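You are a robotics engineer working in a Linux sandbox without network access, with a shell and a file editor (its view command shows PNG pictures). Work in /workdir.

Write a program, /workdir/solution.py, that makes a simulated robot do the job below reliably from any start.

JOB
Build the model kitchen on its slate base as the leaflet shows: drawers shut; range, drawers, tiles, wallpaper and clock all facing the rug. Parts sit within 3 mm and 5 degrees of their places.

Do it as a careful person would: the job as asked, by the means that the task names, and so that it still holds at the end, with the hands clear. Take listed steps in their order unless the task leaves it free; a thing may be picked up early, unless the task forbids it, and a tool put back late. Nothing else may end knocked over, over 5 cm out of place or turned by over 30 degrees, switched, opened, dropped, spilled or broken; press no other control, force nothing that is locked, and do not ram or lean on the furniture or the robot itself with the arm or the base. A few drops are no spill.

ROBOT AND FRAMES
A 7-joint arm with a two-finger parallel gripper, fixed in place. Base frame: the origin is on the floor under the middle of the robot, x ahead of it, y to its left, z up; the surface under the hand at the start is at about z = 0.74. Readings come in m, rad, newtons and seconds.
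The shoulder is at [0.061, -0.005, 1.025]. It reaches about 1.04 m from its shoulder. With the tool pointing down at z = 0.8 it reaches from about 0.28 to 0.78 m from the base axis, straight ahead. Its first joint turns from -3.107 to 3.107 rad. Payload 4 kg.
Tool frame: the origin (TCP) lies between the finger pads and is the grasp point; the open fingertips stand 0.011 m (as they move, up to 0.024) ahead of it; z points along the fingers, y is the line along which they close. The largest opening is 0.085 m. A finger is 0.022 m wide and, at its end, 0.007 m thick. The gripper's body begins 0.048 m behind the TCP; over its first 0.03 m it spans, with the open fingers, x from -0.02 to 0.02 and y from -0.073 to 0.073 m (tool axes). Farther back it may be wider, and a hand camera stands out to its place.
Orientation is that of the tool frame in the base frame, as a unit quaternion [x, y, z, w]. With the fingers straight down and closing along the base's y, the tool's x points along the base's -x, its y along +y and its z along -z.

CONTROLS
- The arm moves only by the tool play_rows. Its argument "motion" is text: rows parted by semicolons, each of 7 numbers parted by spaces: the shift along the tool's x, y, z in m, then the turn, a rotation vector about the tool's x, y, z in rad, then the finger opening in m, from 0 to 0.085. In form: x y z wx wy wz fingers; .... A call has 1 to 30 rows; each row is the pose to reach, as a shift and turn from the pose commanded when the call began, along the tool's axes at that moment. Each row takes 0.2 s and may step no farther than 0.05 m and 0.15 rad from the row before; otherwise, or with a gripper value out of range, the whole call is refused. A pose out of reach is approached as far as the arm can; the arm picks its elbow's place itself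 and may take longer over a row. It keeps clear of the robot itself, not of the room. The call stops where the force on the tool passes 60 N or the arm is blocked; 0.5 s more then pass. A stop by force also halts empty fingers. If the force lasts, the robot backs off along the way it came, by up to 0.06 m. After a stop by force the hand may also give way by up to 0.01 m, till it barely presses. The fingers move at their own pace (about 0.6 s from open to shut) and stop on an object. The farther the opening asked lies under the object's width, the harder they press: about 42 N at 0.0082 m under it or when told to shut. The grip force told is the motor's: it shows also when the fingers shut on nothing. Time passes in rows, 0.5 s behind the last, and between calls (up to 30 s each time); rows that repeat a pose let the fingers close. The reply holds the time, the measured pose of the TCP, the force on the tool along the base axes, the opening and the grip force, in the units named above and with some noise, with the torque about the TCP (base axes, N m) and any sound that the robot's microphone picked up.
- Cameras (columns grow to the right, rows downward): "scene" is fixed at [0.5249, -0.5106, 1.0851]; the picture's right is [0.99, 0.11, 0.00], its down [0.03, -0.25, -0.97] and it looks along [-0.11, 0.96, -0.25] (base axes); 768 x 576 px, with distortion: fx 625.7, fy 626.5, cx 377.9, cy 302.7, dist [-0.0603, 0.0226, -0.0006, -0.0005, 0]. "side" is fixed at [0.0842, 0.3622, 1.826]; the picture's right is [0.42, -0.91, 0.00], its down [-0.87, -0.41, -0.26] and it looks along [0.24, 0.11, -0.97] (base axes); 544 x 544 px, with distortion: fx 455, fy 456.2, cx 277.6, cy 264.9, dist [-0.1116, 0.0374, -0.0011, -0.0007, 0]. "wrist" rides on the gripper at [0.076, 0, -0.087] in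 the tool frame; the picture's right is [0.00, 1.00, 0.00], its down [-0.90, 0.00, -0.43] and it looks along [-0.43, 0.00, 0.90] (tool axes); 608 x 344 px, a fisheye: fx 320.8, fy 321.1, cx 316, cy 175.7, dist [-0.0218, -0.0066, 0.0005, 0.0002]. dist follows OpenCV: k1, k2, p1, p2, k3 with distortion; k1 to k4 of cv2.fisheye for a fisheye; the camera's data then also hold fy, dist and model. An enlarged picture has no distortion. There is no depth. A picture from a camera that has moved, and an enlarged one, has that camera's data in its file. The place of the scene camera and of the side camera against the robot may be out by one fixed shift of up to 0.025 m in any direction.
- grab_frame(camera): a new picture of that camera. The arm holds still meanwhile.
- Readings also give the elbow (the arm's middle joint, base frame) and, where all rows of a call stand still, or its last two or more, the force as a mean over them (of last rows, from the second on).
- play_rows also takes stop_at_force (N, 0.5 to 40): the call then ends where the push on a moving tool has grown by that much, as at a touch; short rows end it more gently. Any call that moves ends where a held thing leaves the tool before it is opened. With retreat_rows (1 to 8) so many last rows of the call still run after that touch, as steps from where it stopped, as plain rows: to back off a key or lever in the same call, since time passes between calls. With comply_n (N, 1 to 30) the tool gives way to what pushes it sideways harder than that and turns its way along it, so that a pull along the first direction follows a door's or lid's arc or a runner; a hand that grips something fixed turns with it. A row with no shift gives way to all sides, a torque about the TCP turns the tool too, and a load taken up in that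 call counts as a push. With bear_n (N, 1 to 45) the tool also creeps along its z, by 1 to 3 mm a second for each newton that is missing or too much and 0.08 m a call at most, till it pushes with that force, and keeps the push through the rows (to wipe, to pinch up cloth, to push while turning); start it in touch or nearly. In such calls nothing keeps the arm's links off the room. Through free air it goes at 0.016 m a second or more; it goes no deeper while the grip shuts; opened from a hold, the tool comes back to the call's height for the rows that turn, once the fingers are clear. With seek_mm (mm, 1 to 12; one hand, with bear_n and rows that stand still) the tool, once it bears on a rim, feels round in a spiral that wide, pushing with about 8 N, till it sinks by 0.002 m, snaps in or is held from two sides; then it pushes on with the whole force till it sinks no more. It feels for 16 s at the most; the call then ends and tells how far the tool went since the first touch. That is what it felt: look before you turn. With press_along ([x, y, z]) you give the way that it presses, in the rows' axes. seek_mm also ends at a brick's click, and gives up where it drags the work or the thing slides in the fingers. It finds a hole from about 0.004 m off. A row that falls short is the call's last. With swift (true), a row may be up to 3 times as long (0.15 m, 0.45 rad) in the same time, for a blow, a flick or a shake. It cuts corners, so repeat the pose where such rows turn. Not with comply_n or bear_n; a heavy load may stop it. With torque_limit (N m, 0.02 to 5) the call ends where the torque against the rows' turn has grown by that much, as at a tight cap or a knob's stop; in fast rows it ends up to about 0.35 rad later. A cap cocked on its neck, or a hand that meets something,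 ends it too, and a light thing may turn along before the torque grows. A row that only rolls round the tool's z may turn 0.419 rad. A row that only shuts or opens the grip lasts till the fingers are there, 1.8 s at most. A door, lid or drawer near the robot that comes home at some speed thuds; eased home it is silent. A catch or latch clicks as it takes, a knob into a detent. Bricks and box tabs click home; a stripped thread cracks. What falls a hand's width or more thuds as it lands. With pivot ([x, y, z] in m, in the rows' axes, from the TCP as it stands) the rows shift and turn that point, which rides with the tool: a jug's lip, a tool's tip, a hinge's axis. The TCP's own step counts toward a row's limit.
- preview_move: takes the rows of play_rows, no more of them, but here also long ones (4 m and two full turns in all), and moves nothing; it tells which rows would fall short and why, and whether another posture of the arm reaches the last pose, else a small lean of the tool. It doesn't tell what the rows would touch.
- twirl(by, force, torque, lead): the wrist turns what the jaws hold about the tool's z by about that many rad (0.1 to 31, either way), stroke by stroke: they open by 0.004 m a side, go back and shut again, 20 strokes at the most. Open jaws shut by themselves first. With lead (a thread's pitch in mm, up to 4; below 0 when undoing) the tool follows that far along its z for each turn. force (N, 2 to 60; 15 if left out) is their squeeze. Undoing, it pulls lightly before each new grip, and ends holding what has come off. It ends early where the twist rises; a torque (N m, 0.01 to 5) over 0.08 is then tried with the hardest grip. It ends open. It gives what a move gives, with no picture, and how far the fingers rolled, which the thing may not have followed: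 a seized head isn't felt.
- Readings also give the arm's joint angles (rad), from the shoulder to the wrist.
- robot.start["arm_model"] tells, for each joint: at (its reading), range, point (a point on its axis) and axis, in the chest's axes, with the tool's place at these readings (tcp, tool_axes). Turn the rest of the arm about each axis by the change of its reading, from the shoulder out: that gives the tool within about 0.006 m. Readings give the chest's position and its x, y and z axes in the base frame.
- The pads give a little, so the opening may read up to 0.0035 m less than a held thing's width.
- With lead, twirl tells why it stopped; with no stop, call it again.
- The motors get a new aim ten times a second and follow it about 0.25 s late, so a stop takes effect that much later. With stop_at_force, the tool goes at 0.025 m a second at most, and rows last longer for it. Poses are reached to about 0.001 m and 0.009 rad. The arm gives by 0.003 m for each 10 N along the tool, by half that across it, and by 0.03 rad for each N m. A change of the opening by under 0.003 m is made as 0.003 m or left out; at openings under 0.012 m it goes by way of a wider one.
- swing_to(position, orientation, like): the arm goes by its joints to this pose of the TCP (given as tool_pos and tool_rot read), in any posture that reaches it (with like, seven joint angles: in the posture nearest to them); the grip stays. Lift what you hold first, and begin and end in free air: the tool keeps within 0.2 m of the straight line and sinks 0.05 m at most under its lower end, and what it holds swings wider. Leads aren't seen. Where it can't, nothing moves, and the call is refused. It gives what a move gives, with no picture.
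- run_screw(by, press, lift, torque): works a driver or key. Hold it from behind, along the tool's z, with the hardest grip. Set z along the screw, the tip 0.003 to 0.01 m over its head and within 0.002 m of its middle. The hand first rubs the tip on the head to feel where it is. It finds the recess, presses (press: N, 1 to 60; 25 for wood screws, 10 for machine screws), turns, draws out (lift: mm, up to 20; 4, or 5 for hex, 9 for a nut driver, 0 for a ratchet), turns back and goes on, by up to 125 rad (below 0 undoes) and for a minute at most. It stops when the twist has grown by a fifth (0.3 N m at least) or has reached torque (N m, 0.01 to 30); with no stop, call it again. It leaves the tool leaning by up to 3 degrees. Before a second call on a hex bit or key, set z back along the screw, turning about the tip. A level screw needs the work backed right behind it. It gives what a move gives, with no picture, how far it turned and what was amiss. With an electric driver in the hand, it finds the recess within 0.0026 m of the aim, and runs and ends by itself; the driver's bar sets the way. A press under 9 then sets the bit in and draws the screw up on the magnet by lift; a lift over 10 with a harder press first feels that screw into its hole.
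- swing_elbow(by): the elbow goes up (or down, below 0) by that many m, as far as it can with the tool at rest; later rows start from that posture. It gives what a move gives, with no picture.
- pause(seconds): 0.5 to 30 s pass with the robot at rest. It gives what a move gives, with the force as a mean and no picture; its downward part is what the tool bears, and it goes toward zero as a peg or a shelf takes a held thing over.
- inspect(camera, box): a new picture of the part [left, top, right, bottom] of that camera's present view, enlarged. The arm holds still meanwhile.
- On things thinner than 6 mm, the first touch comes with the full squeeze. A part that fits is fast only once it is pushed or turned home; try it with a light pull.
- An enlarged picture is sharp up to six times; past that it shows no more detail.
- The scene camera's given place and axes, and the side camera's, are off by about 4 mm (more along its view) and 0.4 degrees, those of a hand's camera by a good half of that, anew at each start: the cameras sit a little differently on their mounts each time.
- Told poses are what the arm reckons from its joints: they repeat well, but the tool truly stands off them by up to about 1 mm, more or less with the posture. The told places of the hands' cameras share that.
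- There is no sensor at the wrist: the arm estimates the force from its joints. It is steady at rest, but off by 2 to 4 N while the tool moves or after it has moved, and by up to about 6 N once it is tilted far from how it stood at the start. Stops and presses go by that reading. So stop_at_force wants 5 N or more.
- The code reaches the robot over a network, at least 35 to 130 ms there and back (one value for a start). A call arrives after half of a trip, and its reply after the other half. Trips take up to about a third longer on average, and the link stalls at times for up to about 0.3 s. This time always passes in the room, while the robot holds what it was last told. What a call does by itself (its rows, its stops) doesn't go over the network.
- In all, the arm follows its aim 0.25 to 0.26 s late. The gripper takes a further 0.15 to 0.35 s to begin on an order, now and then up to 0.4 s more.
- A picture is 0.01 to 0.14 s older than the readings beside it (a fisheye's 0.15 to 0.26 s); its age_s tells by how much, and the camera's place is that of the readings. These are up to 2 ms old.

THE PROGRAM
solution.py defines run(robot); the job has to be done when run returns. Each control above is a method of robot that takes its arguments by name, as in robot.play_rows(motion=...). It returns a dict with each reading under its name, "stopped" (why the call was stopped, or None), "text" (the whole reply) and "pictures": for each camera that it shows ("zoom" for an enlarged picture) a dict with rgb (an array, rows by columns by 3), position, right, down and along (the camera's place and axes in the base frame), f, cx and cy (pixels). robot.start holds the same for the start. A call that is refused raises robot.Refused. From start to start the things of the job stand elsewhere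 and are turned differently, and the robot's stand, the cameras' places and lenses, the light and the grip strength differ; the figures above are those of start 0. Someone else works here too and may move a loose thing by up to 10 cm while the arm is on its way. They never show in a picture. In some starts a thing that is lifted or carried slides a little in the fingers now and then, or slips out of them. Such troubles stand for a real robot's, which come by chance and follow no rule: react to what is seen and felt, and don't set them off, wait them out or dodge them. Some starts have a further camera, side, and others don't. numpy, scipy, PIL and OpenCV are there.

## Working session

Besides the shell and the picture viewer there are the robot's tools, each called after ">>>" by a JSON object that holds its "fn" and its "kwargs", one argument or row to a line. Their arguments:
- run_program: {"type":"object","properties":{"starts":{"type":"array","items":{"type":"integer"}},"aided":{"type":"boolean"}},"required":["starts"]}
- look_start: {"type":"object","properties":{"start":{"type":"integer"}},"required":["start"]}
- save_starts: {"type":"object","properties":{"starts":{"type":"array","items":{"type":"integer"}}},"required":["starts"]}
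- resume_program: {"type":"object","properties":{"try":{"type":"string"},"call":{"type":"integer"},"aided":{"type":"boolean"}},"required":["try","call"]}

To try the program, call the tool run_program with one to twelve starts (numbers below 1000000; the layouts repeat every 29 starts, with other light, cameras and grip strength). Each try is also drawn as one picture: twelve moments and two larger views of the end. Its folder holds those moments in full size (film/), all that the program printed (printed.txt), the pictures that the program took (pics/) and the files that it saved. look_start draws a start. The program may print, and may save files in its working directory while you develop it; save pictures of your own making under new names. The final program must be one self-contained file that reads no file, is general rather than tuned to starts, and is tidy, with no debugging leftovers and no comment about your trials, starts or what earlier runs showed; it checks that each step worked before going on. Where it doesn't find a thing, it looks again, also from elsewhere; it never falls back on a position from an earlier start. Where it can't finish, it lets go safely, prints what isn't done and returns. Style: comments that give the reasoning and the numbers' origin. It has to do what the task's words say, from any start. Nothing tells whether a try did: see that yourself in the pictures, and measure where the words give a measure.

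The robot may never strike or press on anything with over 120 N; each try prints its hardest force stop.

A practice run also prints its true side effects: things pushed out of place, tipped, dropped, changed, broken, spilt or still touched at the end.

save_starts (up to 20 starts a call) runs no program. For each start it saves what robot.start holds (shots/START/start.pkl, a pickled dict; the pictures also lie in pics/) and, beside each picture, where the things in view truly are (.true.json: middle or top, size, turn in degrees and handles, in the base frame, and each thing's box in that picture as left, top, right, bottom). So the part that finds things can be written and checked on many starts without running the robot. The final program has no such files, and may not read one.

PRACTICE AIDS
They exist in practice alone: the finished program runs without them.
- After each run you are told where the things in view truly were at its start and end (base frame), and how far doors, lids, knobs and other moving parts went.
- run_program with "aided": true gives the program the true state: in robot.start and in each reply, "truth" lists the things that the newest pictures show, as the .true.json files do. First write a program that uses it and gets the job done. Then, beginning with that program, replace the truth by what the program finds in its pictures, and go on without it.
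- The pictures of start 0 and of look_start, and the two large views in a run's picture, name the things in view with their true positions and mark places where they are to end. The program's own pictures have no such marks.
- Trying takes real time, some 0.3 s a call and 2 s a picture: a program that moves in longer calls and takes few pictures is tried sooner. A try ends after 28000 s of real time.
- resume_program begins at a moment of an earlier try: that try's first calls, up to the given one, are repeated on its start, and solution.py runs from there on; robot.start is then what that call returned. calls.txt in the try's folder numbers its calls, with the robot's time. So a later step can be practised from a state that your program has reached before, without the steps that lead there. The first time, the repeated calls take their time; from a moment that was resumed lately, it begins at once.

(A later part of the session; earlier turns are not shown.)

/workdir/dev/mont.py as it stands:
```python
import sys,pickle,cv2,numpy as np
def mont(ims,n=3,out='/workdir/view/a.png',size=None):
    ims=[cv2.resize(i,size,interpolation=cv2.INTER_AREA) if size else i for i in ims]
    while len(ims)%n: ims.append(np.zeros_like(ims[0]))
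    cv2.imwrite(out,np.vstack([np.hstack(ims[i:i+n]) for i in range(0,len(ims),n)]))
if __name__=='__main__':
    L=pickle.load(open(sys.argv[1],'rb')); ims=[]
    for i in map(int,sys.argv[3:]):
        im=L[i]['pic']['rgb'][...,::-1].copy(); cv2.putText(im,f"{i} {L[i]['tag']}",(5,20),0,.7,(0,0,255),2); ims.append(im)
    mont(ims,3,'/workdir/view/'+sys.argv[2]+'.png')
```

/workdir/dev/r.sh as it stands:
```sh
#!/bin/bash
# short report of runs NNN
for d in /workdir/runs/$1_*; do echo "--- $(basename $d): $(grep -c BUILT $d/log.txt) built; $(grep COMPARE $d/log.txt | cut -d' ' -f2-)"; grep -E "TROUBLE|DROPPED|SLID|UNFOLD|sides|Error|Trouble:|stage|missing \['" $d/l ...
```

```bash
cd /workdir && cat src/j_build.py; cat dev/head.py; cat solution.py; cat dev/v.py
```

```text
# ---------------------------------------------------------------- the leaflet's steps

class Place(NamedTuple):
    kind: Kind
    T: np.ndarray  # in the base's frame
    on: object  # the number of the place that it rests on; None for the base
    sink: float  # how far pegs or a slot take it in


def leaflet_places():
    places = []

    def add(kind, on, x, y, z, sink):
        places.append(Place(kind, (np.eye(4) if on is None else places[on].T) @ flat(x * MM, y * MM, z * MM), on, sink * MM))
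        return len(places) - 1

    carcasses = [add(CARCASS, None, x, PEG_ROW + 2.3, 0, 7) for x in (-97, 97)]
    for carcass, shelf in itertools.product(carcasses, (9.1, 28.6, 48.1)):
        add(DRAWER, carcass, 0, -4, shelf, 43)
    for carcass in carcasses:
        add(WORKTOP, carcass, 0, -2.3, 68.6, 4.4)
    stove = add(RANGE, None, 0, PEG_ROW, 0, 7)
    for kind, x in ((SCONES, -42), (LID, 6.2), (LID, 45.2)):
        add(kind, stove, x, 0.2, 70.8, 5.8)
    tiles = add(TILES, None, 0, TILE_SLOT, -18, 18)
    mantel = add(MANTEL, tiles, 0, 0, 126, 5)
    for kind, x in ((PLANT, -65.5), (VASE, -20), (CLOCK, 61)):
        add(kind, mantel, x, -0.7, 13.6, 6)
    add(WALL, None, 0, WALL_SLOT, -18, 18)
    return places


PLACES = leaflet_places()
PEG_PLAY = 0.3 * MM  # the holes are 0.5 mm wider than the pegs on each side
DRAWER_PLAY = 1.3 * MM  # between a drawer's sides and the shelf above
PUSHING_TILT, PUSHING_GAP = 30 * DEG, 0.02  # the fingertips lead, and push at two points


class Builder(Handler):
    """Builds the kitchen, one place after the other."""

    def part_at(self, number):
        return self.base if number is None else next((thing for thing in self.world.things if thing.place == number), None)

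    def target(self, place):
        """Where the part is to go: with what it rests on, but using the pegs' play so that errors do not add up."""
        ideal = self.base.T @ place.T
        if place.on is None:
            return ideal
        actual = self.part_at(place.on).T @ inv(PLACES[place.on].T) @ place.T
        return moved(actual, np.clip((ideal - actual)[:3, 3] / 2, -PEG_PLAY, PEG_PLAY) * [1, 1, 0] * (place.kind is not DRAWER))

    def shift(self, thing, T):
        """Notes a new pose of a thing, and of all that is built on it."""
        for number, place in enumerate(PLACES):
            if self.part_at(number) and self.part_at(place.on) is thing:
                self.shift(self.part_at(number), T @ inv(thing.T) @ self.part_at(number).T)
        thing.T = T

    def plan_for(self, thing, source, place):
        target, ups = self.target(place), [source[2, :3], EZ]
        if place.kind is not DRAWER:
            return plan_move(self.world, thing, source, target, grasps(thing.kind, ups))
        out = -target[:3, 1]
        for depth in (0.029, 0.023):  # the hand lets go of it half way in
            way = np.vstack([np.outer(np.linspace(0, depth + 0.012, 4), out), STRAIGHT_UP[1:] + out * (depth + 0.012)])
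            plan = plan_move(self.world, thing, source, moved(target, out * (place.sink - depth)),
                             grasps(DRAWER, ups, pinches=PINCHES[DRAWER][:1]), way)
            if plan:
                return plan
        return None

    def plan_stage(self, thing, place):
        """A move to a free spot that leaves the thing as nearly upright as can be, and handy for the next move."""
        kind, up = thing.kind, thing.T[2, :3]

        def handy(T):
            if T[2, 2] > 0.9:
                return self.plan_for(thing, T, place)
            rests = [rest for rest in kind.rests if rest[2, 2] > T[2, 2] + 0.5]
            return any(feasible(self.world, thing, T, grasps(kind, [T[2, :3], rest[2, :3]])) for rest in rests)

        for skews in ((0,), SKEWS):
            for rest in [rest for rest in kind.rests if rest[2, 2] > up[2] - 0.3]:
                options = feasible(self.world, thing, thing.T, grasps(kind, [up, rest[2, :3]], skews))
                spots = self.free_spots(thing, rest) if options else []
                for spot, yaw in itertools.product(spots, np.arange(1 if rest is kind.upright else 8) * np.pi / 4):
                    T = pose(spot[:3, 3], turn(EZ * yaw) @ spot[:3, :3])
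                    plan = plan_move(self.world, thing, thing.T, T, options)
                    if plan and handy(plan.target):
                        return plan
        return None

    def fetch(self, place):
        """Takes a loose part for that place, with a grasp that suits the place too."""
        loose = [thing for thing in self.world.all(place.kind) if thing.place is None]
        if not loose:
            raise Lost(Thing(place.kind, self.base.T), "has not been found", True)
        plans = [self.plan_for(thing, thing.T, place) for thing in loose]
        thing = loose[np.argmin([plan.cost if plan else 9 + polar(thing.T)[1] for plan, thing in zip(plans, loose)])]
        self.study(thing)
        for _ in range(4):
            plan = self.plan_for(thing, thing.T, place)
            if plan:
                log("plan", thing.kind.name, round(plan.cost, 2), plan.grasp.G[:3, 3] / MM, plan.grasp.G[:3, 2], plan.opening, plan.release)  # DEV
                self.take(thing, plan)
                return plan
            plan = self.plan_stage(thing, place)
            if not plan:
                break
            log("stage", round(plan.cost, 2), plan.grasp.G[:3, 2], plan.grasp.skew, plan.source[2, :3], plan.target[2, :3])  # DEV
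            self.take(thing, plan)
            self.set_down(plan.target, plan.release)
        raise Trouble(f"no way to take the {thing.kind.name}")

    def approach(self, place, seat, shifts):
        """Brings the held part to these shifts from its seat, measuring from each where its support is."""
        support, views = self.part_at(place.on), []
        self.go(moved(self.target(place) @ seat @ inv(self.hold), shifts[0]))
        for k, shift in enumerate(shifts):
            if k:
                self.steer(moved(self.target(place) @ seat, shift))
            self.check_hold()
            X = support.centre if support.shape.radius < 0.06 else self.target(place)[:3, 3]
            views.append(self.picture(X, min(support.shape.radius + 0.012, 0.1)))
            fit = self.fit(support, views)
            if fit.share < SEEN:
                raise Lost(support, "is not in its place", True)
            self.shift(support, fit.T)

    def seat(self, place, plan):
        thing, seat = self.held, inv(self.target(place)) @ plan.target
        self.arm.tag = "seat"  # DEV
        self.approach(place, seat, [STRAIGHT_UP[-1], EZ * 0.035, EZ * (place.sink + 5 * MM)])
        target = self.target(place) @ seat
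        # The arm is soft, so a part that stands on its pegs is pressed with 15 N at most.
        if self.lower(target) > place.sink / 2:
            raise Trouble(f"the {thing.kind.name} missed its pegs")
        self.release(plan.release)
        self.withdraw(thing, target)
        thing.T = thing.T @ inv(seat)

    def slide_in(self, place, plan):
        drawer, carcass, out = self.held, self.part_at(place.on), -self.target(place)[:3, 1]
        depth = place.sink - apart(self.target(place), plan.target)[0]
        mouth = flat(0, -place.sink, DRAWER_PLAY / 2)
        self.arm.tag = "drawer"  # DEV
        self.approach(place, mouth, [out * 0.012 + STRAIGHT_UP[-1], out * 0.012 + EZ * 0.035, out * 0.005])
        # A carcass tips too easily for the arm to feel it, so the camera watches it after each short step.
        for inside in (0.003, 0.009, depth):
            T = self.target(place) @ mouth @ flat(0, inside, 0)
            self.steer(T, stride=0.004, stop_at_force=TOUCH)
            fit = self.fit(carcass, [self.view_of(carcass)], rise=0)
            log("  inside", round(inside, 3), self.error(T) @ T[:3, :3] / MM, self.arm.force)  # DEV
            if fit.share < SEEN or apart(fit.T, carcass.T)[0] > 1.2 * MM or self.error(T) @ out > 1.5 * MM:
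                raise Trouble("the drawer caught on the carcass")
        self.release(plan.release)
        self.way_back = []
        self.move([moved(self.arm.aim, out * 0.025)])
        self.push_shut(drawer, place)

    def push_shut(self, drawer, place):
        carcass, shut = self.part_at(place.on), self.target(place)
        out, z = -shut[:3, 1], turn(EX * PUSHING_TILT) @ -EZ
        R = shut[:3, :3] @ np.c_[np.cross(EX, z), EX, z]
        R = max((R, R @ turn(EZ * np.pi)), key=lambda R: R[:, 1] @ self.arm.aim[:3, 1])
        corner = fingertip(PUSHING_GAP) * R[:, 2] + PAD_WIDTH / 2 * R[:, 0] * np.sign(R[2, 0])
        front = np.array([0, DRAWER.shape.lo[1], DRAWER.shape.middle[2]])
        self.arm.grip = PUSHING_GAP
        self.move([pose(apply(drawer.T, front) + out * 0.012 - corner, R)])
        if self.fit(drawer, [self.view_of(carcass, 0.03)]).share < SEEN:
            raise Lost(drawer, "has not stayed in the carcass", True)
        # The last 6 mm go by position: the base would slide at 6 N, before a stop could take effect.
        self.enter(pose(apply(shut, front) + out * 0.006 - corner, R), stride=0.005, stop_at_force=TOUCH)
        self.enter(pose(apply(shut, front) - out * 0.3 * MM - corner, R), stride=0.002, pressing=True)
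        self.arm.pause()
        log("  pushed", apply(inv(shut), self.arm.tool[:3, 3] + corner) / MM - front / MM, self.arm.force)  # DEV
        drawer.T, views, self.way_back = shut, [], []
        for shift in (out * 0.015, out * 0.015 + EZ * 0.06):
            self.move([moved(self.arm.aim, shift)])
            views.append(self.view_of(carcass))
        self.shift(carcass, self.fit(carcass, views).T)
        drawer.T = self.fit(drawer, views).T

    def build(self, number):
        place = PLACES[number]
        log(f"=== {number} {place.kind.name}")  # DEV
        plan = self.fetch(place)
        thing = self.held
        (self.slide_in if place.kind is DRAWER else self.seat)(place, plan)
        thing.place = number
        D = inv(self.base.T @ place.T) @ thing.T
        log(f"BUILT {number} {place.kind.name}", D[:3, 3] / MM, round(yaw_of(D) / DEG, 1))  # DEV

    def recover(self, trouble):
        """Gets the hand empty and clear again, and finds what has got away."""
        self.arm.tag = "recover"  # DEV
        self.arm.pause()
        if self.held and self.arm.opening < self.arm.grip + 3 * MM:
            trouble, self.held = Lost(self.held, "fell", True), None
            trouble.thing.T = self.arm.tool @ self.hold
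            log("DROPPED", trouble.thing.kind.name, "at", apply(inv(self.base.T), trouble.thing.centre) / MM)  # DEV
        if not self.held and self.arm.opening > self.arm.grip + 3 * MM:
            self.arm.set_grip(self.arm.opening + 8 * MM)
        self.back_out()
        if self.held:
            self.put_aside()
        self.arm.grip = WIDE_OPEN if self.arm.aim[2, 3] > self.floor else self.arm.grip
        self.move([moved(self.arm.aim, EZ * max(self.floor + 0.03 - self.arm.aim[2, 3], 0))])
        self.arm.set_grip(WIDE_OPEN)
        if isinstance(trouble, Lost):
            if trouble.thing in self.world.things:
                self.world.things.remove(trouble.thing)
            self.recover_from(trouble.thing.kind, trouble.thing.centre, trouble.fallen)

    def complete(self, number):
        trouble = None
        for _ in range(6):
            try:
                if trouble:
                    self.recover(trouble)
                return self.build(number)
            except Trouble as new:
                log("TROUBLE", new)  # DEV
                trouble = new
        raise Trouble("too many tries")
exec(open('/workdir/dev/lib.py').read())
START=int(os.getcwd().split('start')[-1]); LOG=open('log.txt','w'); ROBOT=[]
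def log(*a):
    print(f"[{ROBOT[0].arm.reply['time_s']:.0f}]" if ROBOT else '',*a,file=LOG,flush=True)
def dump(b):
    pickle.dump(dict(pics=SAVED,M=b.arm.mount,B=b.base and b.base.T,things=[(t.kind.name,t.T,t.place) for t in b.world.things],fences=b.world.fences,tones=b.table_tones),open('log.pkl','wb'))
NAME={'model unit carcass':CARCASS,'model drawer':DRAWER,'model worktop':WORKTOP,'model range':RANGE,'model scone board':SCONES,'model hotplate lid':LID,'model tile panel':TILES,'model wallpaper wall':WALL}
def compare(b):
    out=[]
    for t in truth(START):
        k=NAME[t['name']]; c=np.array(t['centre'][:2]); m=min(b.world.all(k),key=lambda x:np.linalg.norm(x.centre[:2]-c),default=None)
        if m is None: out.append(k.name[:4]+' MISSING'); continue
        d=np.linalg.norm(m.centre[:2]-c)/MM; a=wrap((yaw_of(m.T)-t['yaw']*DEG)*k.turns)/max(k.turns,1)/DEG
        if d>2.5 or abs(a)>2: out.append(f"{k.name[:4]} {d:.1f}mm {a:.0f}deg")
    log('COMPARE',out)
class Counted:
    """counts calls so that checkpoints can be resumed"""
    def __init__(s,r,n=0): s.r=r; s.n=n; s.start=r.start; s.Refused=r.Refused
    def __getattr__(s,k):
        f=getattr(s.r,k)
        def g(**kw):
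            s.n+=1; return f(**kw)
        return g
KINDS={k.name:k for k in list(globals().values()) if isinstance(k,Kind)}
def checkpoint(b,name):
    a=b.arm; th=b.world.things
    st=dict(n=b.robot.n,things=[(t.kind.name,{k:v for k,v in t.__dict__.items() if k not in('kind','shape','support')},th.index(t.support) if getattr(t,'support',None) else None) for t in th],fences=b.world.fences,
            arm={k:getattr(a,k) for k in('lens','mount','offset','aim','grip','reply')},start=b.robot.start,
            b={k:v for k,v in b.__dict__.items() if k not in('robot','arm','world','base','held','trace')})
    pickle.dump(st,open(f'cp_{name}.pkl','wb')); log('CHECKPOINT',name,b.robot.n)
def restore(cls,robot,path):
    st=pickle.load(open('/workdir/runs/'+path,'rb')); r=Counted(robot,st['n']); r.start=st['start']; b=cls(r); ROBOT.append(b)
    b.arm.__dict__.update(st['arm']); b.arm.note(st['arm']['reply']); b.__dict__.update(st['b']); b.world.fences=st['fences']
    for n,d,_ in st['things']:
        t=b.world.add(KINDS.get(n) or Kind("scene camera", Shape([box(-80, 80, -80, 80, -350, 80)], step=20)),None); t.__dict__.update(d)
    for t,(_,_,k) in zip(b.world.things,st['things']):
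        if k is not None: t.support=b.world.things[k]
    b.base=b.world.all(BASE)[0]
    return b
exec(open('/workdir/dev/head.py').read())
def run(robot):
    b=Builder(Counted(robot)); ROBOT.append(b)
    try:
        b.take_stock()
        compare(b); log('missing',[k.name for k in STOCK if b.missing(k)>0]); checkpoint(b,'stock'); del SAVED[:]
        for n in range(14):
            b.complete(n); checkpoint(b,str(n))
    except Exception: log(traceback.format_exc())
    dump(b)
# usage: v.py rundir idx...   montage of saved views with their fits; no idx: list
exec(open('/workdir/dev/lib.py').read())
K={k.name:k for k in list(globals().values()) if isinstance(k,Kind)}
d='runs/'+sys.argv[1]; L=pickle.load(open(d+'/log.pkl','rb')); P=L['pics']
if len(sys.argv)==2:
    print(' '.join(f"{i}:{l['tag'][:5]}"+(','+l['fits'][-1][0][:4] if 'fits' in l else '') for i,l in enumerate(P))); sys.exit()
ims=[]; plain='p' in sys.argv[2:]; idx=[int(a) for a in sys.argv[2:] if a!='p']
for i in idx:
    l=P[i]; v=View(l['pic'],L['M'],l['opening']); items={} if plain else {n:(K[n].shape,T) for n,T in l.get('fits',[])}
    im=draw(v,list(items.values()),crop=False,size=500 if len(idx)>4 else 700,dot=12); cv2.putText(im,f"{i} {l['tag']}",(5,20),0,.6,(0,0,255),2); ims.append(im)
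mont(ims,3 if len(idx)>4 else 2)
```

```bash
cd /workdir && dev/r.sh 023 220; cat dev/lib.py; ls runs/023_start2 runs/023_start2/film
```

```text
--- 023_start0: 14 built; COMPARE []
[672] UNFOLD [0.607, 0.463, -0.126, 2.197, -0.424, -0.037, 0.506]
[692] stage 0.39 [ 0.  0. -1.] 0 [ 0. -0.  1.] [0. 0. 1.]
[796] stage 0.37 [ 0.  0. -1.] 0 [-0. -0.  1.] [0. 0. 1.]
--- 023_start2: 11 built; COMPARE []
[346] SLID 0.84 [0.22 0.01 6.38] [-0.   -0.71 -0.04]
[392] stage 0.72 [ 0.    0.38 -0.92] 0 [0. 0. 1.] [0. 0. 1.]
[533] UNFOLD [1.26, 0.401, 0.302, 2.339, 0.08, -0.096, -0.307]
[610] UNFOLD [1.304, 0.353, 0.347, 2.318, 0.291, -0.021, -0.511]
[756] UNFOLD [0.028, 0.475, -0.438, 2.267, 0.199, -0.047, 0.209]
[882] TROUBLE the drawer caught on the carcass
[891] SLID 0.65 [-2.31  0.12  0.37] [0.05 7.06 0.03]
[1196] TROUBLE the arm stopped (stopped in row 6: the held thing left the tool; the commanded pose is now the measured one)
[1197] DROPPED scone board at [ 97.02  76.23 131.97]
[1223]   sides [(([ 0., -0., -1.]), (0.44), 14), (([-0.,  0.,  1.]), (0.45), 14)]
[1248] TROUBLE the scone board has been moved
[1308] TROUBLE the scone board has been moved
[1373] TROUBLE the scone board has been moved
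[1433] TROUBLE the scone board has been moved
[1490] TROUBLE the scone board has been moved
<run_path>.Trouble: too many tries
--- 023_start3: 14 built; COMPARE []
[340] TROUBLE the carcass missed its pegs
[434] TROUBLE the carcass has been moved
[809] UNFOLD [0.606, 0.398, -0.103, 2.349, 0.065, -0.122, 0.031]
[878] UNFOLD [0.621, 0.337, -0.089, 2.335, 0.279, -0.052, -0.194]
[898] stage 0.49 [ 0.  0. -1.] 0 [ 0. -0.  1.] [0. 0. 1.]
--- 023_start6: 7 built; COMPARE []
[289] missing ['nut']
[617] TROUBLE the arm stopped (stopped in row 3: the held thing left the tool; the commanded pose is now the measured one)
[618] DROPPED drawer at [385.2  -10.4   71.22]
[642]   sides [(([-0.  , -0.03, -1.  ]), (0.38), -10), (([ 0.  , -0.03, -1.  ]), (0.29), -63), (([ 1.  , -0.06, -0.  ]), (0.28), -69), (([ 0., -1., -0.]), (0.34), -35), (([-1.  , -0.06,  0.  ]), (0.26), -78), (([-0., -1.
[678]   sides [(([-1.  , -0.06, -0.03]), (0.41), 3), (([ 1.  , -0.06, -0.01]), (0.35), -25), (([-0., -1., -0.]), (0.35), -26), (([-1.  , -0.06, -0.02]), (0.33), -41), (([ 1.  , -0.06, -0.01]), (0.27), -68), (([-0., -1., 
[686]   sides [(([-0., -1.,  0.]), (0.28), -33), (([ 1.  , -0.06,  0.01]), (0.24), -62), (([-0., -1.,  0.]), (0.27), -48), (([ 1.  , -0.06, -0.01]), (0.31), -41), (([-1.  , -0.06,  0.  ]), (0.31), -60)]
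[694]   sides [(([-0., -1., -0.]), (0.29), -51), (([-1.  , -0.06, -0.  ]), (0.34), -22), (([ 0., -1., -0.]), (0.28), -56), (([ 1.  , -0.06,  0.01]), (0.27), -51), (([-1.  , -0.06,  0.  ]), (0.25), -69), (([ 0.  , -0.03, 
[700]   sides [(([ 0.  , -0.03, -1.  ]), (0.34), -30), (([ 1.  , -0.06,  0.  ]), (0.3), -56), (([ 0., -1.,  0.]), (0.27), -76), (([0., 0., 1.]), (0.28), -107), (([-1.  , -0.06,  0.  ]), (0.28), -65), (([ 0.,  1., -0.]), 
[708]   sides [(([-1.  , -0.06, -0.01]), (0.27), -61), (([ 1.  , -0.06,  0.  ]), (0.28), -48), (([ 0., -1.,  0.]), (0.22), -80), (([-1.  , -0.06, -0.  ]), (0.25), -57), (([ 1.  , -0.06, -0.  ]), (0.23), -79), (([-0.  , -
[871]   sides [(([ 0., -1.,  0.]), (0.35), -22), (([-0., -1.,  0.]), (0.3), -45), (([-1.  , -0.06,  0.  ]), (0.28), -66), (([ 1.  , -0.06,  0.  ]), (0.27), -68), (([ 1.  , -0.06,  0.  ]), (0.29), -59), (([-1.  , -0.06,  
[886]   sides [(([ 0., -1., -0.]), (0.26), -81), (([-0., -1.,  0.]), (0.26), -79), (([ 1.  , -0.06, -0.01]), (0.3), -51), (([-0.  , -0.03, -1.  ]), (0.33), -41), (([-1.  , -0.06,  0.  ]), (0.3), -51), (([ 0.  , -0.03, -1
[895]   sides [(([ 0.  , -0.03, -1.  ]), (0.34), -36), (([-0.  , -0.03, -1.  ]), (0.34), -34), (([-0., -0.,  1.]), (0.29), -103)]
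[905]   sides [(([ 0.,  1., -0.]), (0.33), -24), (([-0.,  1., -0.]), (0.31), -35), (([ 0., -1., -0.]), (0.3), -53), (([ 1.  , -0.06, -0.02]), (0.31), -49), (([-0., -1., -0.]), (0.24), -82), (([ 1.  , -0.06, -0.02]), (0.3
[912]   sides [(([ 0.,  1., -0.]), (0.45), 15), (([-0.,  1., -0.]), (0.39), -4), (([ 0., -1., -0.]), (0.26), -64), (([ 0., -1., -0.]), (0.27), -67), (([ 1.  , -0.06, -0.01]), (0.29), -57), (([ 1.  , -0.06, -0.01]), (0.32
[981] UNFOLD [1.007, 0.389, 0.173, 2.36, 0.232, -0.129, -0.311]
[1007] TROUBLE the drawer has been moved
[1059] stage 0.58 [ 0.  0. -1.] 0 [-0. -0.  1.] [0. 0. 1.]
[1135] TROUBLE the drawer has not been found
[1139] UNFOLD [0.97, 0.333, 0.127, 2.339, 0.103, -0.052, -0.176]
[1198]   sides [(([ 1.  , -0.06, -0.03]), (0.4), 0), (([-1.  , -0.06,  0.03]), (0.36), -18), (([-0.  , -0.03, -1.  ]), (0.22), -115), (([ 0.,  1., -0.]), (0.26), -107), (([ 0., -1., -0.]), (0.39), -4)]
[1205]   sides [(([-1.  , -0.06, -0.01]), (0.38), -7), (([-1.  , -0.06, -0.01]), (0.3), -34), (([ 0., -1., -0.]), (0.29), -52), (([0., 1., 0.]), (0.3), -72), (([ 1.  , -0.06,  0.01]), (0.3), -45), (([ 1.  , -0.06, -0.01]
[1213]   sides [(([ 1.  , -0.06, -0.02]), (0.33), -35), (([-1.  , -0.06,  0.02]), (0.39), -7), (([ 1.  , -0.06,  0.02]), (0.38), -11), (([ 0.,  1., -0.]), (0.25), -110), (([-0.  , -0.03, -1.  ]), (0.2), -129)]
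[1220]   sides [(([ 1.  , -0.06, -0.01]), (0.34), -26), (([-1.  , -0.06, -0.02]), (0.34), -37), (([0., 1., 0.]), (0.31), -32), (([-1.  , -0.06, -0.  ]), (0.34), -22), (([ 0., -1., -0.]), (0.28), -57), (([ 1.  , -0.06,  0
[1265]   sides [(([-0.  , -0.03, -1.  ]), (0.33), -37), (([ 0., -1., -0.]), (0.3), -41), (([-1.  , -0.06,  0.  ]), (0.39), -6), (([ 0., -1., -0.]), (0.27), -62), (([ 1.  , -0.06,  0.  ]), (0.4), 0), (([ 1.  , -0.06,  0.0
[1274]   sides [(([ 0.  , -0.03, -1.  ]), (0.35), -26), (([-0., -1., -0.]), (0.44), 17), (([ 0., -1., -0.]), (0.28), -57), (([-1.  , -0.06, -0.04]), (0.37), -14), (([-1.  , -0.06,  0.01]), (0.37), -16), (([ 1.  , -0.06, 
[1282]   sides [(([-0., -1., -0.]), (0.41), 6), (([-0.  , -0.03, -1.  ]), (0.32), -45), (([ 1.  , -0.06, -0.  ]), (0.41), 4), (([-0., -1., -0.]), (0.33), -29), (([-1.  , -0.06, -0.01]), (0.38), -11), (([-1.  , -0.06, -0.
[1291]   sides [(([ 0.  , -0.03, -1.  ]), (0.34), -32), (([ 1.  , -0.06, -0.  ]), (0.46), 25), (([ 1.  , -0.06, -0.01]), (0.39), -4), (([ 0., -1.,  0.]), (0.32), -33), (([-1.  , -0.06, -0.01]), (0.34), -24), (([-0., -0.,
[1302]   sides [(([ 1.  , -0.06,  0.  ]), (0.32), -44), (([ 0.  , -0.03, -1.  ]), (0.34), -26), (([-1.  , -0.06, -0.01]), (0.23), -67), (([ 0., -1., -0.]), (0.38), -9), (([-0., -1., -0.]), (0.31), -39), (([ 1.  , -0.06, 
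[1471]   sides [(([0., 1., 0.]), (0.42), 13), (([-0.,  1.,  0.]), (0.38), -10), (([-0.  , -0.03, -1.  ]), (0.34), -36), (([-0.  , -0.03, -1.  ]), (0.23), -83)]
[1483]   sides [(([-0.,  1.,  0.]), (0.38), -8), (([ 0.,  1., -0.]), (0.33), -31), (([-0., -1., -0.]), (0.3), -49), (([ 0., -1., -0.]), (0.26), -71), (([ 1.  , -0.06, -0.01]), (0.3), -52), (([-1.  , -0.06, -0.01]), (0.29
[1495]   sides [(([ 0., -1., -0.]), (0.31), -37), (([-1.  , -0.06, -0.01]), (0.33), -30), (([ 1.  , -0.06, -0.01]), (0.3), -51), (([ 1.  , -0.06,  0.  ]), (0.32), -34), (([-0., -1.,  0.]), (0.36), -19), (([-0.,  1., -0.]
[1506]   sides [(([ 0.,  1., -0.]), (0.31), -34), (([-0., -1., -0.]), (0.47), 25), (([ 0.,  1., -0.]), (0.33), -28), (([ 1.  , -0.06, -0.01]), (0.34), -32), (([ 0., -1., -0.]), (0.25), -71), (([ 0., -1., -0.]), (0.29), -
[1515]   sides [(([-0., -1., -0.]), (0.44), 17), (([0., 1., 0.]), (0.41), 5), (([ 0., -1., -0.]), (0.42), 11), (([-0.,  1., -0.]), (0.37), -13), (([-0., -1., -0.]), (0.37), -12), (([ 1.  , -0.06,  0.01]), (0.4), 1), (([-
[1515] TROUBLE the drawer has not been found
[1567]   sides [(([-0., -1., -0.]), (0.32), -27), (([-1.  , -0.06,  0.  ]), (0.3), -36), (([ 1.  , -0.06, -0.01]), (0.23), -95), (([ 1.  , -0.06,  0.01]), (0.27), -58), (([ 0., -1., -0.]), (0.29), -32), (([ 0., -1., -0.]
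[1574]   sides [(([-0., -1.,  0.]), (0.36), -12), (([-1.  , -0.06,  0.  ]), (0.29), -39), (([ 1.  , -0.06,  0.01]), (0.31), -43), (([-1.  , -0.06, -0.01]), (0.28), -60), (([ 1.  , -0.06, -0.01]), (0.26), -74), (([ 0., -1
[1583]   sides [(([-0., -1.,  0.]), (0.41), 5), (([0., 1., 0.]), (0.24), -72), (([-0.,  1.,  0.]), (0.26), -110), (([ 0., -1.,  0.]), (0.26), -62), (([ 1.  , -0.06,  0.  ]), (0.24), -69), (([-1.  , -0.06,  0.  ]), (0.24)
[1627]   sides [(([ 0., -1., -0.]), (0.37), -17), (([ 1.  , -0.06, -0.01]), (0.33), -35), (([-1.  , -0.06,  0.01]), (0.3), -49), (([-0.,  1., -0.]), (0.33), -38), (([ 0.  , -0.03, -1.  ]), (0.32), -39), (([-0., -1.,  0.]
[1638]   sides [(([-1.  , -0.06, -0.01]), (0.38), -13), (([ 0., -1., -0.]), (0.28), -55), (([-0.,  1., -0.]), (0.25), -60), (([0., 1., 0.]), (0.24), -71), (([-1.  , -0.06,  0.  ]), (0.22), -73), (([-0., -1., -0.]), (0.23
[1646]   sides [(([-0., -1., -0.]), (0.49), 27), (([-0.,  1.,  0.]), (0.39), -3), (([-0., -1., -0.]), (0.33), -51), (([-1.  , -0.06, -0.03]), (0.43), 10), (([-0.,  1., -0.]), (0.3), -31), (([ 0., -1., -0.]), (0.32), -52)
[1655]   sides [(([-0.,  1., -0.]), (0.37), -17), (([-0.,  1.,  0.]), (0.31), -44), (([ 0.  , -0.03, -1.  ]), (0.25), -78), (([ 1.  , -0.06,  0.  ]), (0.29), -43), (([-1.  , -0.06,  0.  ]), (0.29), -45), (([ 1.  , -0.06,
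[1666]   sides [(([-1.  , -0.06, -0.04]), (0.39), -3), (([ 0., -1.,  0.]), (0.23), -76), (([ 0., -1., -0.]), (0.27), -56), (([-1.  , -0.06,  0.  ]), (0.27), -57), (([ 1.  , -0.06,  0.01]), (0.25), -73)]
[1827]   sides [(([ 1.  , -0.06,  0.  ]), (0.36), -17), (([-1.  , -0.06,  0.01]), (0.36), -21), (([ 0.,  1., -0.]), (0.33), -37), (([ 0., -1.,  0.]), (0.38), -8), (([-1.  , -0.06, -0.01]), (0.29), -59), (([ 1.  , -0.06, 
[1838]   sides [(([-0.  , -0.03, -1.  ]), (0.34), -33), (([-0., -1., -0.]), (0.33), -41), (([ 0., -1.,  0.]), (0.3), -59), (([-1.  , -0.06, -0.  ]), (0.28), -68), (([-0.  , -0.03, -1.  ]), (0.3), -54), (([ 1.  , -0.06, -
[1849]   sides [(([ 0., -1., -0.]), (0.37), -11), (([-0.,  1., -0.]), (0.23), -74), (([-1.  , -0.06, -0.01]), (0.26), -57), (([ 1.  , -0.06, -0.  ]), (0.2), -86), (([ 0., -1.,  0.]), (0.19), -86), (([-0.  , -0.03, -1.  ]
[1861]   sides [(([ 0.  , -0.03, -1.  ]), (0.32), -40), (([ 0., -1., -0.]), (0.26), -76), (([-0., -1.,  0.]), (0.28), -69), (([ 1.  , -0.06,  0.  ]), (0.26), -80), (([-1.  , -0.06,  0.  ]), (0.25), -81)]
[1873]   sides [(([-0., -1.,  0.]), (0.4), 0), (([ 1.  , -0.06, -0.  ]), (0.38), -6), (([-1.  , -0.06, -0.  ]), (0.36), -14), (([-0., -1.,  0.]), (0.49), 25), (([ 1.  , -0.06,  0.  ]), (0.42), 8), (([-1.  , -0.06,  0.  ]
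[1873] TROUBLE the drawer has not been found
[1933]   sides [(([ 0., -1., -0.]), (0.45), 25), (([-0.,  1., -0.]), (0.3), -50), (([-0.,  1., -0.]), (0.28), -53), (([ 1.  , -0.06, -0.02]), (0.32), -42), (([ 1.  , -0.06, -0.  ]), (0.22), -78), (([ 0., -1., -0.]), (0.2
[1941]   sides [(([ 0., -1.,  0.]), (0.42), 8), (([ 1.  , -0.06, -0.03]), (0.38), -13), (([-0.,  1.,  0.]), (0.27), -101), (([-0.,  1., -0.]), (0.23), -89), (([-1.  , -0.06,  0.  ]), (0.22), -79)]
[1950]   sides [(([ 1.  , -0.06,  0.01]), (0.32), -39), (([-0., -1.,  0.]), (0.3), -42), (([-1.  , -0.06, -0.  ]), (0.35), -22), (([ 0., -1., -0.]), (0.26), -51), (([ 1.  , -0.06, -0.  ]), (0.25), -66), (([-1.  , -0.06, 
[1994]   sides [(([ 0., -1., -0.]), (0.29), -57), (([-0.,  1., -0.]), (0.32), -32), (([-0., -1., -0.]), (0.28), -61), (([ 0.,  1., -0.]), (0.38), -8), (([-1.  , -0.06, -0.04]), (0.27), -50), (([-1.  , -0.06, -0.03]), (0.
[2001]   sides [(([ 0.,  1., -0.]), (0.32), -58), (([-0.,  1., -0.]), (0.31), -67), (([ 1.  , -0.06,  0.  ]), (0.31), -44), (([-0., -1., -0.]), (0.3), -53), (([ 0.,  1., -0.]), (0.25), -114), (([-1.  , -0.06,  0.  ]), (0
[2009]   sides [(([ 0.,  1., -0.]), (0.38), -9), (([ 0.,  1., -0.]), (0.35), -19), (([ 0., -1., -0.]), (0.3), -50), (([-0., -1., -0.]), (0.28), -61), (([-1.  , -0.06, -0.04]), (0.26), -55), (([ 0., -1., -0.]), (0.34), -2
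[2017]   sides [(([-0., -1.,  0.]), (0.38), -15), (([-0., -1.,  0.]), (0.38), -12), (([0., 1., 0.]), (0.23), -77), (([ 1.  , -0.06, -0.  ]), (0.24), -71), (([-1.  , -0.06,  0.  ]), (0.24), -69), (([ 1.  , -0.06,  0.  ]),
[2026]   sides [(([ 1.  , -0.06, -0.01]), (0.45), 19), (([ 1.  , -0.06, -0.01]), (0.33), -24), (([-1.  , -0.06,  0.02]), (0.36), -17), (([-0., -1.,  0.]), (0.36), -11), (([-0., -1., -0.]), (0.33), -21), (([-1.  , -0.06, 
[2194]   sides [(([ 1.  , -0.06,  0.01]), (0.31), -48), (([-0., -1.,  0.]), (0.24), -92), (([ 1.  , -0.06, -0.  ]), (0.23), -94), (([-1.  , -0.06,  0.  ]), (0.27), -74), (([-0.  , -0.03, -1.  ]), (0.3), -48)]
[2213]   sides [(([ 0.  , -0.03, -1.  ]), (0.38), -13), (([ 0., -1., -0.]), (0.36), -24), (([ 0., -1., -0.]), (0.35), -29), (([ 1.  , -0.06, -0.  ]), (0.32), -44), (([-1.  , -0.06,  0.  ]), (0.33), -40), (([-0.,  1.,  0.
[2230]   sides [(([ 0., -1., -0.]), (0.38), -12), (([ 0.  , -0.03, -1.  ]), (0.31), -54), (([-0.,  1., -0.]), (0.3), -60), (([-0.  , -0.03, -1.  ]), (0.26), -82), (([ 0., -1., -0.]), (0.23), -100)]
[2240]   sides [(([ 0.  , -0.03, -1.  ]), (0.32), -48), (([ 1.  , -0.06, -0.01]), (0.32), -49), (([-1.  , -0.06, -0.01]), (0.32), -45), (([ 1.  , -0.06,  0.  ]), (0.32), -48), (([ 0., -0.,  1.]), (0.29), -107), (([ 0., -
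[2256]   sides [(([-0.  , -0.03, -1.  ]), (0.38), -12), (([ 0., -1.,  0.]), (0.31), -49), (([-1.  , -0.06,  0.  ]), (0.3), -59), (([-0., -1.,  0.]), (0.29), -46)]
[2256] TROUBLE the drawer has not been found
[2313]   sides [(([ 1.  , -0.06, -0.05]), (0.39), -9), (([-0., -1.,  0.]), (0.39), -6), (([ 1.  , -0.06,  0.02]), (0.28), -83), (([-1.  , -0.06,  0.02]), (0.29), -76), (([-0., -1., -0.]), (0.25), -107), (([-0., -1.,  0.]
[2321]   sides [(([ 0., -1.,  0.]), (0.34), -41), (([ 0., -1.,  0.]), (0.36), -23), (([-0.,  1., -0.]), (0.35), -26), (([ 1.  , -0.06,  0.  ]), (0.29), -77), (([ 0.,  1., -0.]), (0.35), -25), (([-1.  , -0.06,  0.  ]), (0
[2360]   sides [(([ 1.  , -0.06, -0.  ]), (0.33), -36), (([ 1.  , -0.06,  0.01]), (0.45), 25), (([ 1.  , -0.06, -0.02]), (0.39), -3), (([-1.  , -0.06, -0.  ]), (0.33), -40), (([-0., -1., -0.]), (0.26), -75), (([-0., -1.,
[2369]   sides [(([ 1.  , -0.06,  0.01]), (0.43), 14), (([-0., -1., -0.]), (0.47), 29), (([-1.  , -0.06,  0.01]), (0.37), -17), (([-1.  , -0.06,  0.02]), (0.45), 23), (([-0.,  1., -0.]), (0.41), 6), (([-0., -1., -0.]), (
[2376]   sides [(([ 1.  , -0.06,  0.  ]), (0.32), -40), (([ 1.  , -0.06,  0.02]), (0.44), 21), (([-1.  , -0.06,  0.  ]), (0.32), -41), (([ 1.  , -0.06, -0.02]), (0.28), -58), (([ 0., -1.,  0.]), (0.4), -2), (([-0., -1., 
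[2385]   sides [(([ 1.  , -0.06, -0.  ]), (0.33), -30), (([-1.  , -0.06, -0.  ]), (0.33), -34), (([ 0., -1., -0.]), (0.26), -59), (([ 0.,  1., -0.]), (0.3), -59), (([ 0.,  1., -0.]), (0.32), -33), (([ 1.  , -0.06, -0.01]
[2398]   sides [(([-0., -1., -0.]), (0.36), -13), (([-1.  , -0.06, -0.03]), (0.32), -32), (([ 1.  , -0.06, -0.03]), (0.31), -36), (([-0., -1.,  0.]), (0.23), -74), (([-1.  , -0.06,  0.  ]), (0.23), -81), (([ 1.  , -0.06,
[2557]   sides [(([-1.  , -0.06, -0.  ]), (0.29), -59), (([ 1.  , -0.06, -0.  ]), (0.29), -62), (([-0., -1., -0.]), (0.3), -50), (([-1.  , -0.06, -0.  ]), (0.29), -33), (([ 0.,  1., -0.]), (0.27), -66), (([ 1.  , -0.06, 
[2570]   sides [(([-0.  , -0.03, -1.  ]), (0.36), -20), (([-0., -1., -0.]), (0.37), -18), (([-1.  , -0.06, -0.  ]), (0.32), -39), (([ 1.  , -0.06, -0.  ]), (0.31), -49), (([-1.  , -0.06, -0.02]), (0.34), -25), (([ 1.  , 
[2583]   sides [(([ 1.  , -0.06, -0.01]), (0.29), -54), (([ 0.,  1., -0.]), (0.27), -62), (([ 0., -1.,  0.]), (0.24), -88), (([-0., -1., -0.]), (0.26), -44), (([-1.  , -0.06,  0.  ]), (0.23), -60), (([-1.  , -0.06, -0.  
[2592]   sides [(([-1.  , -0.06, -0.  ]), (0.28), -64), (([ 0., -1., -0.]), (0.31), -47), (([ 1.  , -0.06, -0.  ]), (0.28), -67), (([ 0., -1., -0.]), (0.28), -50), (([ 0.,  1., -0.]), (0.27), -60), (([-1.  , -0.06,  0.  
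[2607]   sides [(([ 0., -1.,  0.]), (0.28), -48), (([ 0., -1.,  0.]), (0.27), -59), (([ 1.  , -0.06, -0.  ]), (0.3), -43), (([-0.  , -0.03, -1.  ]), (0.28), -68), (([-1.  , -0.06, -0.  ]), (0.25), -61), (([ 0.,  1., -0.]
[2607] TROUBLE the drawer has not been found
[2662]   sides [(([-0., -1.,  0.]), (0.37), -19), (([ 1.  , -0.06, -0.03]), (0.43), 21), (([-0.,  1., -0.]), (0.24), -75), (([ 0.,  1., -0.]), (0.23), -81), (([ 1.  , -0.06,  0.  ]), (0.23), -74), (([-0., -1., -0.]), (0.
[2669]   sides [(([-0.,  1., -0.]), (0.49), 36), (([-0.,  1., -0.]), (0.44), 17), (([-0., -1.,  0.]), (0.38), -7), (([-0., -1., -0.]), (0.29), -68), (([ 1.  , -0.06, -0.02]), (0.24), -94), (([-1.  , -0.06, -0.02]), (0.25
[2712]   sides [(([-0.  , -0.03, -1.  ]), (0.33), -37), (([ 0.  , -0.03, -1.  ]), (0.28), -60), (([ 1.  , -0.06, -0.04]), (0.32), -33), (([-0., -1., -0.]), (0.31), -42), (([-1.  , -0.06, -0.05]), (0.32), -35), (([ 0., -1
[2719]   sides [(([ 0., -1., -0.]), (0.53), 68), (([-0.  , -0.03, -1.  ]), (0.32), -35), (([-0.,  1.,  0.]), (0.35), -27), (([-0.,  0.,  1.]), (0.33), -63), (([-0., -1., -0.]), (0.3), -39), (([-1.  , -0.06, -0.04]), (0.3
[2726]   sides [(([-0.  , -0.03, -1.  ]), (0.33), -36), (([ 0.  , -0.03, -1.  ]), (0.38), -11), (([ 1.  , -0.06, -0.05]), (0.33), -32), (([-0., -1.,  0.]), (0.31), -39), (([-0., -1., -0.]), (0.28), -69), (([-1.  , -0.06,
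[2733]   sides [(([-1.  , -0.06, -0.01]), (0.33), -36), (([ 1.  , -0.06, -0.01]), (0.3), -56), (([ 0., -1.,  0.]), (0.25), -76), (([ 0.,  1., -0.]), (0.33), -38), (([ 0.  , -0.03, -1.  ]), (0.31), -44), (([ 0., -1., -0.]
[2740]   sides [(([-0., -1., -0.]), (0.39), -4), (([ 0.  , -0.03, -1.  ]), (0.33), -42), (([ 0.,  1., -0.]), (0.36), -23), (([ 0., -1., -0.]), (0.32), -43), (([ 0.  , -0.03, -1.  ]), (0.32), -39), (([-1.  , -0.06, -0.01]
[2908]   sides [(([ 0., -1., -0.]), (0.41), 4), (([0., 1., 0.]), (0.34), -33), (([0., 1., 0.]), (0.35), -31), (([ 0.  , -0.03, -1.  ]), (0.3), -60), (([-0.  , -0.03, -1.  ]), (0.23), -90)]
[2928]   sides [(([-1.  , -0.06,  0.  ]), (0.27), -73), (([ 1.  , -0.06, -0.01]), (0.26), -80), (([-0., -1.,  0.]), (0.29), -61), (([-1.  , -0.06,  0.  ]), (0.31), -39), (([ 1.  , -0.06,  0.  ]), (0.3), -45), (([-0.  , -
[2938]   sides [(([-0., -1.,  0.]), (0.48), 39), (([ 1.  , -0.06, -0.03]), (0.41), 3), (([-1.  , -0.06, -0.03]), (0.4), -2), (([ 0., -1., -0.]), (0.26), -67), (([ 1.  , -0.06, -0.  ]), (0.3), -51), (([ 0., -1., -0.]), (0
[2954]   sides [(([-1.  , -0.06,  0.  ]), (0.36), -20), (([-0., -1., -0.]), (0.25), -89), (([-0.  , -0.03, -1.  ]), (0.38), -14), (([ 1.  , -0.06,  0.  ]), (0.33), -33), (([0., 1., 0.]), (0.28), -73), (([-1.  , -0.06,  0
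[2965]   sides [(([ 0.,  1., -0.]), (0.35), -20), (([ 0., -1., -0.]), (0.27), -63), (([ 0.,  1., -0.]), (0.32), -35), (([ 0., -1., -0.]), (0.26), -65), (([ 1.  , -0.06, -0.  ]), (0.3), -52), (([-1.  , -0.06, -0.  ]), (0.
[2965] TROUBLE the drawer has not been found
<run_path>.Trouble: too many tries
import sys,pickle,glob,time,json,os,traceback
SAVED=[]; NOTE=[]; KNOWN={'time_s','tool_pos','tool_rot','wrist_force','ft_torque','opening','grasp_force','joint angles','elbow','chest position','chest axes','text','pictures','stopped','arm_model','truth','mean force',"joints allow a turn about the tool's z of"}
log=print
for _f in sorted(glob.glob('/workdir/src/[a-z]_*.py')): exec(compile(open(_f).read(),_f,'exec'))
sys.path.insert(0,'/workdir/dev')
from mont import mont
np.set_printoptions(precision=2,suppress=True,linewidth=180)
def loadrun(d,M=None):
    L=pickle.load(open(d+'/log.pkl','rb')); M=np.eye(4) if M is None else M; V=[]
    for l in L['pics']: v=View(l['pic'],M,l['opening']); v.tag=l['tag']; V.append(v)
    return L,V
def untone(t):
    m,a,b=t[...,0],t[...,1]/1.5,t[...,2]; g=m-(a-b)/3
    return np.clip(np.exp(np.stack([g-b,g,g+a],-1))-12,0,255).astype(np.uint8)
def bright(im): return (255*(im/255.)**0.75).astype(np.uint8)
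def draw(v,items,crop=True,size=608,m=20,dot=14):
    lo=np.zeros(2); hi=v.size*1.
    if crop:
        us=np.vstack([v.project(apply(T,s.corners)) for s,T in items]); lo=np.maximum(us.min(0)-m,0); hi=np.minimum(us.max(0)+m,v.size)
    k=size/max(max(hi-lo),10)
    im=bright(cv2.warpAffine(v.rgb[...,::-1],np.array([[k,0,-k*lo[0]],[0,k,-k*lo[1]]]),(size,size),flags=cv2.INTER_CUBIC)).copy()
    for n,(s,T) in enumerate(items):
        i=v.outline(s,T,items[:n]+items[n+1:])
        for u in (v.project(apply(T,s.p[i]))-lo)*k: cv2.circle(im,(int(u[0]*16),int(u[1]*16)),dot,(0,0,255),-1,cv2.LINE_AA,4)
    return im
def truth(s):
    th={}
    for f in glob.glob(f'/workdir/shots/{s%29}/pics/*.true.json'):
        for t in json.load(open(f))['things']: th[(t['name'],*t['centre'])]=t
    return list(th.values())
runs/023_start2:
calls.txt
cp_0.pkl
cp_1.pkl
cp_10.pkl
cp_2.pkl
cp_3.pkl
cp_4.pkl
cp_5.pkl
cp_6.pkl
cp_7.pkl
cp_8.pkl
cp_9.pkl
cp_stock.pkl
film
film.png
log.pkl
log.txt
pics
printed.txt
solution.py

runs/023_start2/film:
00_0s.png
01_52s.png
02_98s.png
03_141s.png
04_233s.png
05_358s.png
06_542s.png
07_704s.png
08_867s.png
09_1013s.png
10_1247s.png
11_1490s.png
```

```bash
cd /workdir && sed -i 's/|UNFOLD|sides|/|UNFOLD|/' dev/r.sh; grep -n -A42 "=== 11" runs/023_start2/log.txt | sed 's/np.float64//g; s/array//g' | cut -c1-200; echo; grep -B22 -A6 "caught on" runs/023_start2/log.txt | cut -c1-160
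```

```text
455:[1156] === 11 scone board
456-[1173]   fit#205 scone board 0.70 277 [ 0.47 -0.01 -0.  ] 0.0
457-[1173] plan scone board 0.74 [ 0.    2.33 26.35] [ 0.    0.13 -0.99] 0.054000000000000006 0.046
458-[1181]   fit#206 scone board 0.95 151 [ 0.13 -0.37 -0.  ] -0.0
459-[1181]   fit#206 scone board 0.95 151 [ 0.12 -0.38 -0.05] -0.0
460-[1184]   fit#207 scone board 0.95 135 [ 0.25 -0.23 -0.  ] -0.0
461-[1184]   fit#207 scone board 0.91 285 [ 0.02 -0.14 -0.28] 0.0
462-[1186]   fit#208 scone board 0.94 125 [-0.25  0.09  0.  ] 0.0
463-[1186]   fit#208 scone board 0.90 410 [-0.04  0.05  0.13] 0.0
464-[1190]   gripped 33.9 34.0 34.1 [2.26 0.87 2.4 ]
465-[1190]   fit#209 scone board 0.89 112 [-0.42  0.85  0.  ] -0.0
466-[1195]   REPLY stopped in row 6 the held thing left the tool; the commanded pose is now the measured one
467-[1195]   REPLY heard thud
468-[1195]   short stopped in row 6: the held thing left the tool; the commanded pose is now the measured one [0.02 0.02] [2.3 2.2 2.4]
469-[1196] STOP [0.721, 0.71, 0.222, 1.278, -0.093, 1.073, -0.586] [ 0.64  0.69  0.    1.29  0.09  1.08 -0.77] [ 0.6   0.58  0.91 -0.07 -0.09 -0.69] ((0.0178199816792719), (0.024632326446410505))
470-[1196] TROUBLE the arm stopped (stopped in row 6: the held thing left the tool; the commanded pose is now the measured one)
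471-[1197] DROPPED scone board at [ 97.02  76.23 131.97]
472-[1206]   REPLY out of reach, approached as far as the arm can row 1
473-[1222]   REPLY out of reach, approached as far as the arm can row 1
474-[1223]   rivals [('scone board', (0.65), ([  0.,  -0.,  -1., 758.])), ('scone board', (0.64), ([ -0.,   0.,   1., 740.])), ('scone board', (0.31), ([  0.09,  -1.  ,   0.01, 756.87]))]
475-[1223]   sides [(([ 0., -0., -1.]), (0.44), 14), (([-0.,  0.,  1.]), (0.45), 14)]
476-[1223] scone board 0.69 -> scone board 0.65 [131.84 103.76]
477:[1223] === 11 scone board
478-[1236]   REPLY out of reach, approached as far as the arm can row 1
479-[1248]   fit#216 scone board 0.41 346 [ 0.08  0.75 -0.  ] -0.0
480-[1248] TROUBLE the scone board has been moved
481-[1258]   REPLY out of reach, approached as far as the arm can row 1
482-[1263]   REPLY out of reach, approached as far as the arm can row 1
483-[1280]   rivals [('scone board', (0.63), ([ -0.,  -0.,   1., 740.]))]
484-[1280] scone board 0.63 -> scone board 0.63 [131.62 103.95]
485:[1280] === 11 scone board
486-[1291]   REPLY out of reach, approached as far as the arm can row 1
487-[1296]   REPLY out of reach, approached as far as the arm can row 1
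488-[1308]   fit#223 scone board 0.44 272 [ 0.12  0.   -0.  ] 0.0
489-[1308] TROUBLE the scone board has been moved
490-[1319]   REPLY out of reach, approached as far as the arm can row 1
491-[1344]   rivals [('scone board', (0.64), ([ -0.,   0.,   1., 740.]))]
492-[1344] scone board 0.61 -> scone board 0.64 [131.53 103.76]
493:[1344] === 11 scone board
494-[1359]   REPLY out of reach, approached as far as the arm can row 1
495-[1372]   REPLY out of reach, approached as far as the arm can row 1
496-[1373]   fit#230 scone board 0.43 277 [ 0.32 -0.1  -0.  ] -0.0
497-[1373] TROUBLE the scone board has been moved
498-[1394]   REPLY out of reach, approached as far as the arm can row 1
499-[1394]   elbow 0.356 [1.037, 0.654, 0.354, 1.56, 0.204, 0.733, -1.353]
500-[1396]   REPLY out of reach, approached as far as the arm can row 1
501-[1396]   elbow 0.405 [1.192, 0.55, 0.401, 1.754, 0.099, 0.56, -1.655]
502-[1404]   REPLY out of reach, approached as far as the arm can row 1
503-[1404]   elbow 0.497 [1.084, 1.066, 0.393, 0.953, 0.244, 1.319, -1.819]
504-[1405]   rivals [('scone board', (0.63), ([ -0.,  -0.,   1., 740.]))]
505-[1405] scone board 0.64 -> scone board 0.63 [131.44 103.88]
506:[1405] === 11 scone board
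507-[1420]   REPLY out of reach, approached as far as the arm can row 1
508-[1420]   elbow -0.45 [0.499, 1.025, -0.335, 0.885, 0.483, 1.37, 1.592]
509-[1433]   fit#237 scone board 0.43 272 [ 0.18 -0.18 -0.  ] -0.0
510-[1433] TROUBLE the scone board has been moved
511-[1446]   REPLY out of reach, approached as far as the arm can row 1
512-[1446]   elbow 0.51 [0.846, 1.148, 0.342, 0.632, 0.269, 1.536, -1.758]
513-[1462]   rivals [('scone board', (0.64), ([ -0.,  -0.,   1., 740.]))]
514-[1462] scone board 0.62 -> scone board 0.64 [131.56 103.82]
515:[1462] === 11 scone board
516-[1476]   REPLY out of reach, approached as far as the arm can row 1
517-[1489]   REPLY out of reach, approached as far as the arm can row 1
518-[1489]   elbow 0.443 [0.562, 1.009, 0.353, 0.899, -0.496, 1.381, -1.585]
519-[1490]   fit#244 scone board 0.42 273 [ 0.37 -0.11  0.  ] -0.0
520-[1490] TROUBLE the scone board has been moved
521-[1490] Traceback (most recent call last):
522-  File "solution.py", line 8, in run
523-    b.complete(n); checkpoint(b,str(n))
524-    ~~~~~~~~~~^^^
525-  File "/workdir/src/j_build.py", line 228, in complete
526-    raise Trouble("too many tries")
527-<run_path>.Trouble: too many tries
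528-

[843] plan drawer 0.74 [  0.   -21.5   21.97] [ 0.  0. -1.] 0.0746 0.0666
[848]   REPLY out of reach, approached as far as the arm can row 1
[849]   fit#128 drawer 0.87 435 [-0.33  0.04 -0.  ] 0.0
[849]   fit#128 drawer 0.89 435 [-0.2   0.19 -0.65] 0.0
[852]   fit#129 drawer 0.83 430 [0.1  0.05 0.  ] -0.1
[852]   fit#129 drawer 0.86 864 [-0.02 -0.05  0.18] -0.0
[854]   fit#130 drawer 0.83 425 [-0.03  0.24  0.  ] -0.0
[854]   fit#130 drawer 0.84 1289 [-0.07  0.    0.14] -0.0
[857]   gripped 54.7 54.6 29.0 [1.39 1.25 1.1 ]
[857]   fit#131 drawer 0.65 404 [ 0.07 -1.42  0.  ] 0.1
[868]   REPLY out of reach, approached as far as the arm can row 1
[868]   elbow -0.557 [0.227, 0.501, -0.4, 1.682, 0.223, 1.005, 0.077]
[870]   held#132 0.62
[871]   fit#133 carcass 0.80 187 [-0.98 -0.93 -0.24] 0.0
[873]   held#134 0.72
[874]   fit#135 carcass 0.85 362 [ 0.92  0.86 -0.17] -0.0
[877]   held#136 0.73
[878]   fit#137 carcass 0.86 550 [ 0.11  0.06 -0.07] 0.0
[880]   fit#138 carcass 0.64 196 [0.19 0.53 0.  ] -0.6
[880]   inside 0.003 [ 0.12 -1.36 -0.35] [-2.11 -2.41  4.63]
[882]   fit#139 carcass 0.31 250 [-1.31  0.15  0.  ] -0.1
[882]   inside 0.009 [-0.11  1.08  1.36] [-1.63 -2.53  4.68]
[882] TROUBLE the drawer caught on the carcass
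[891]   held#140 0.19
[891] SLID 0.65 [-2.31  0.12  0.37] [0.05 7.06 0.03]
[893]   held#141 0.63
[896]   lowered [-0.18  0.25 -0.61] [0.37 0.48 1.9 ]
[902]   fit#143 drawer 0.69 864 [-0.4   0.21 -0.7 ] -0.3
[904] === 7 drawer
```

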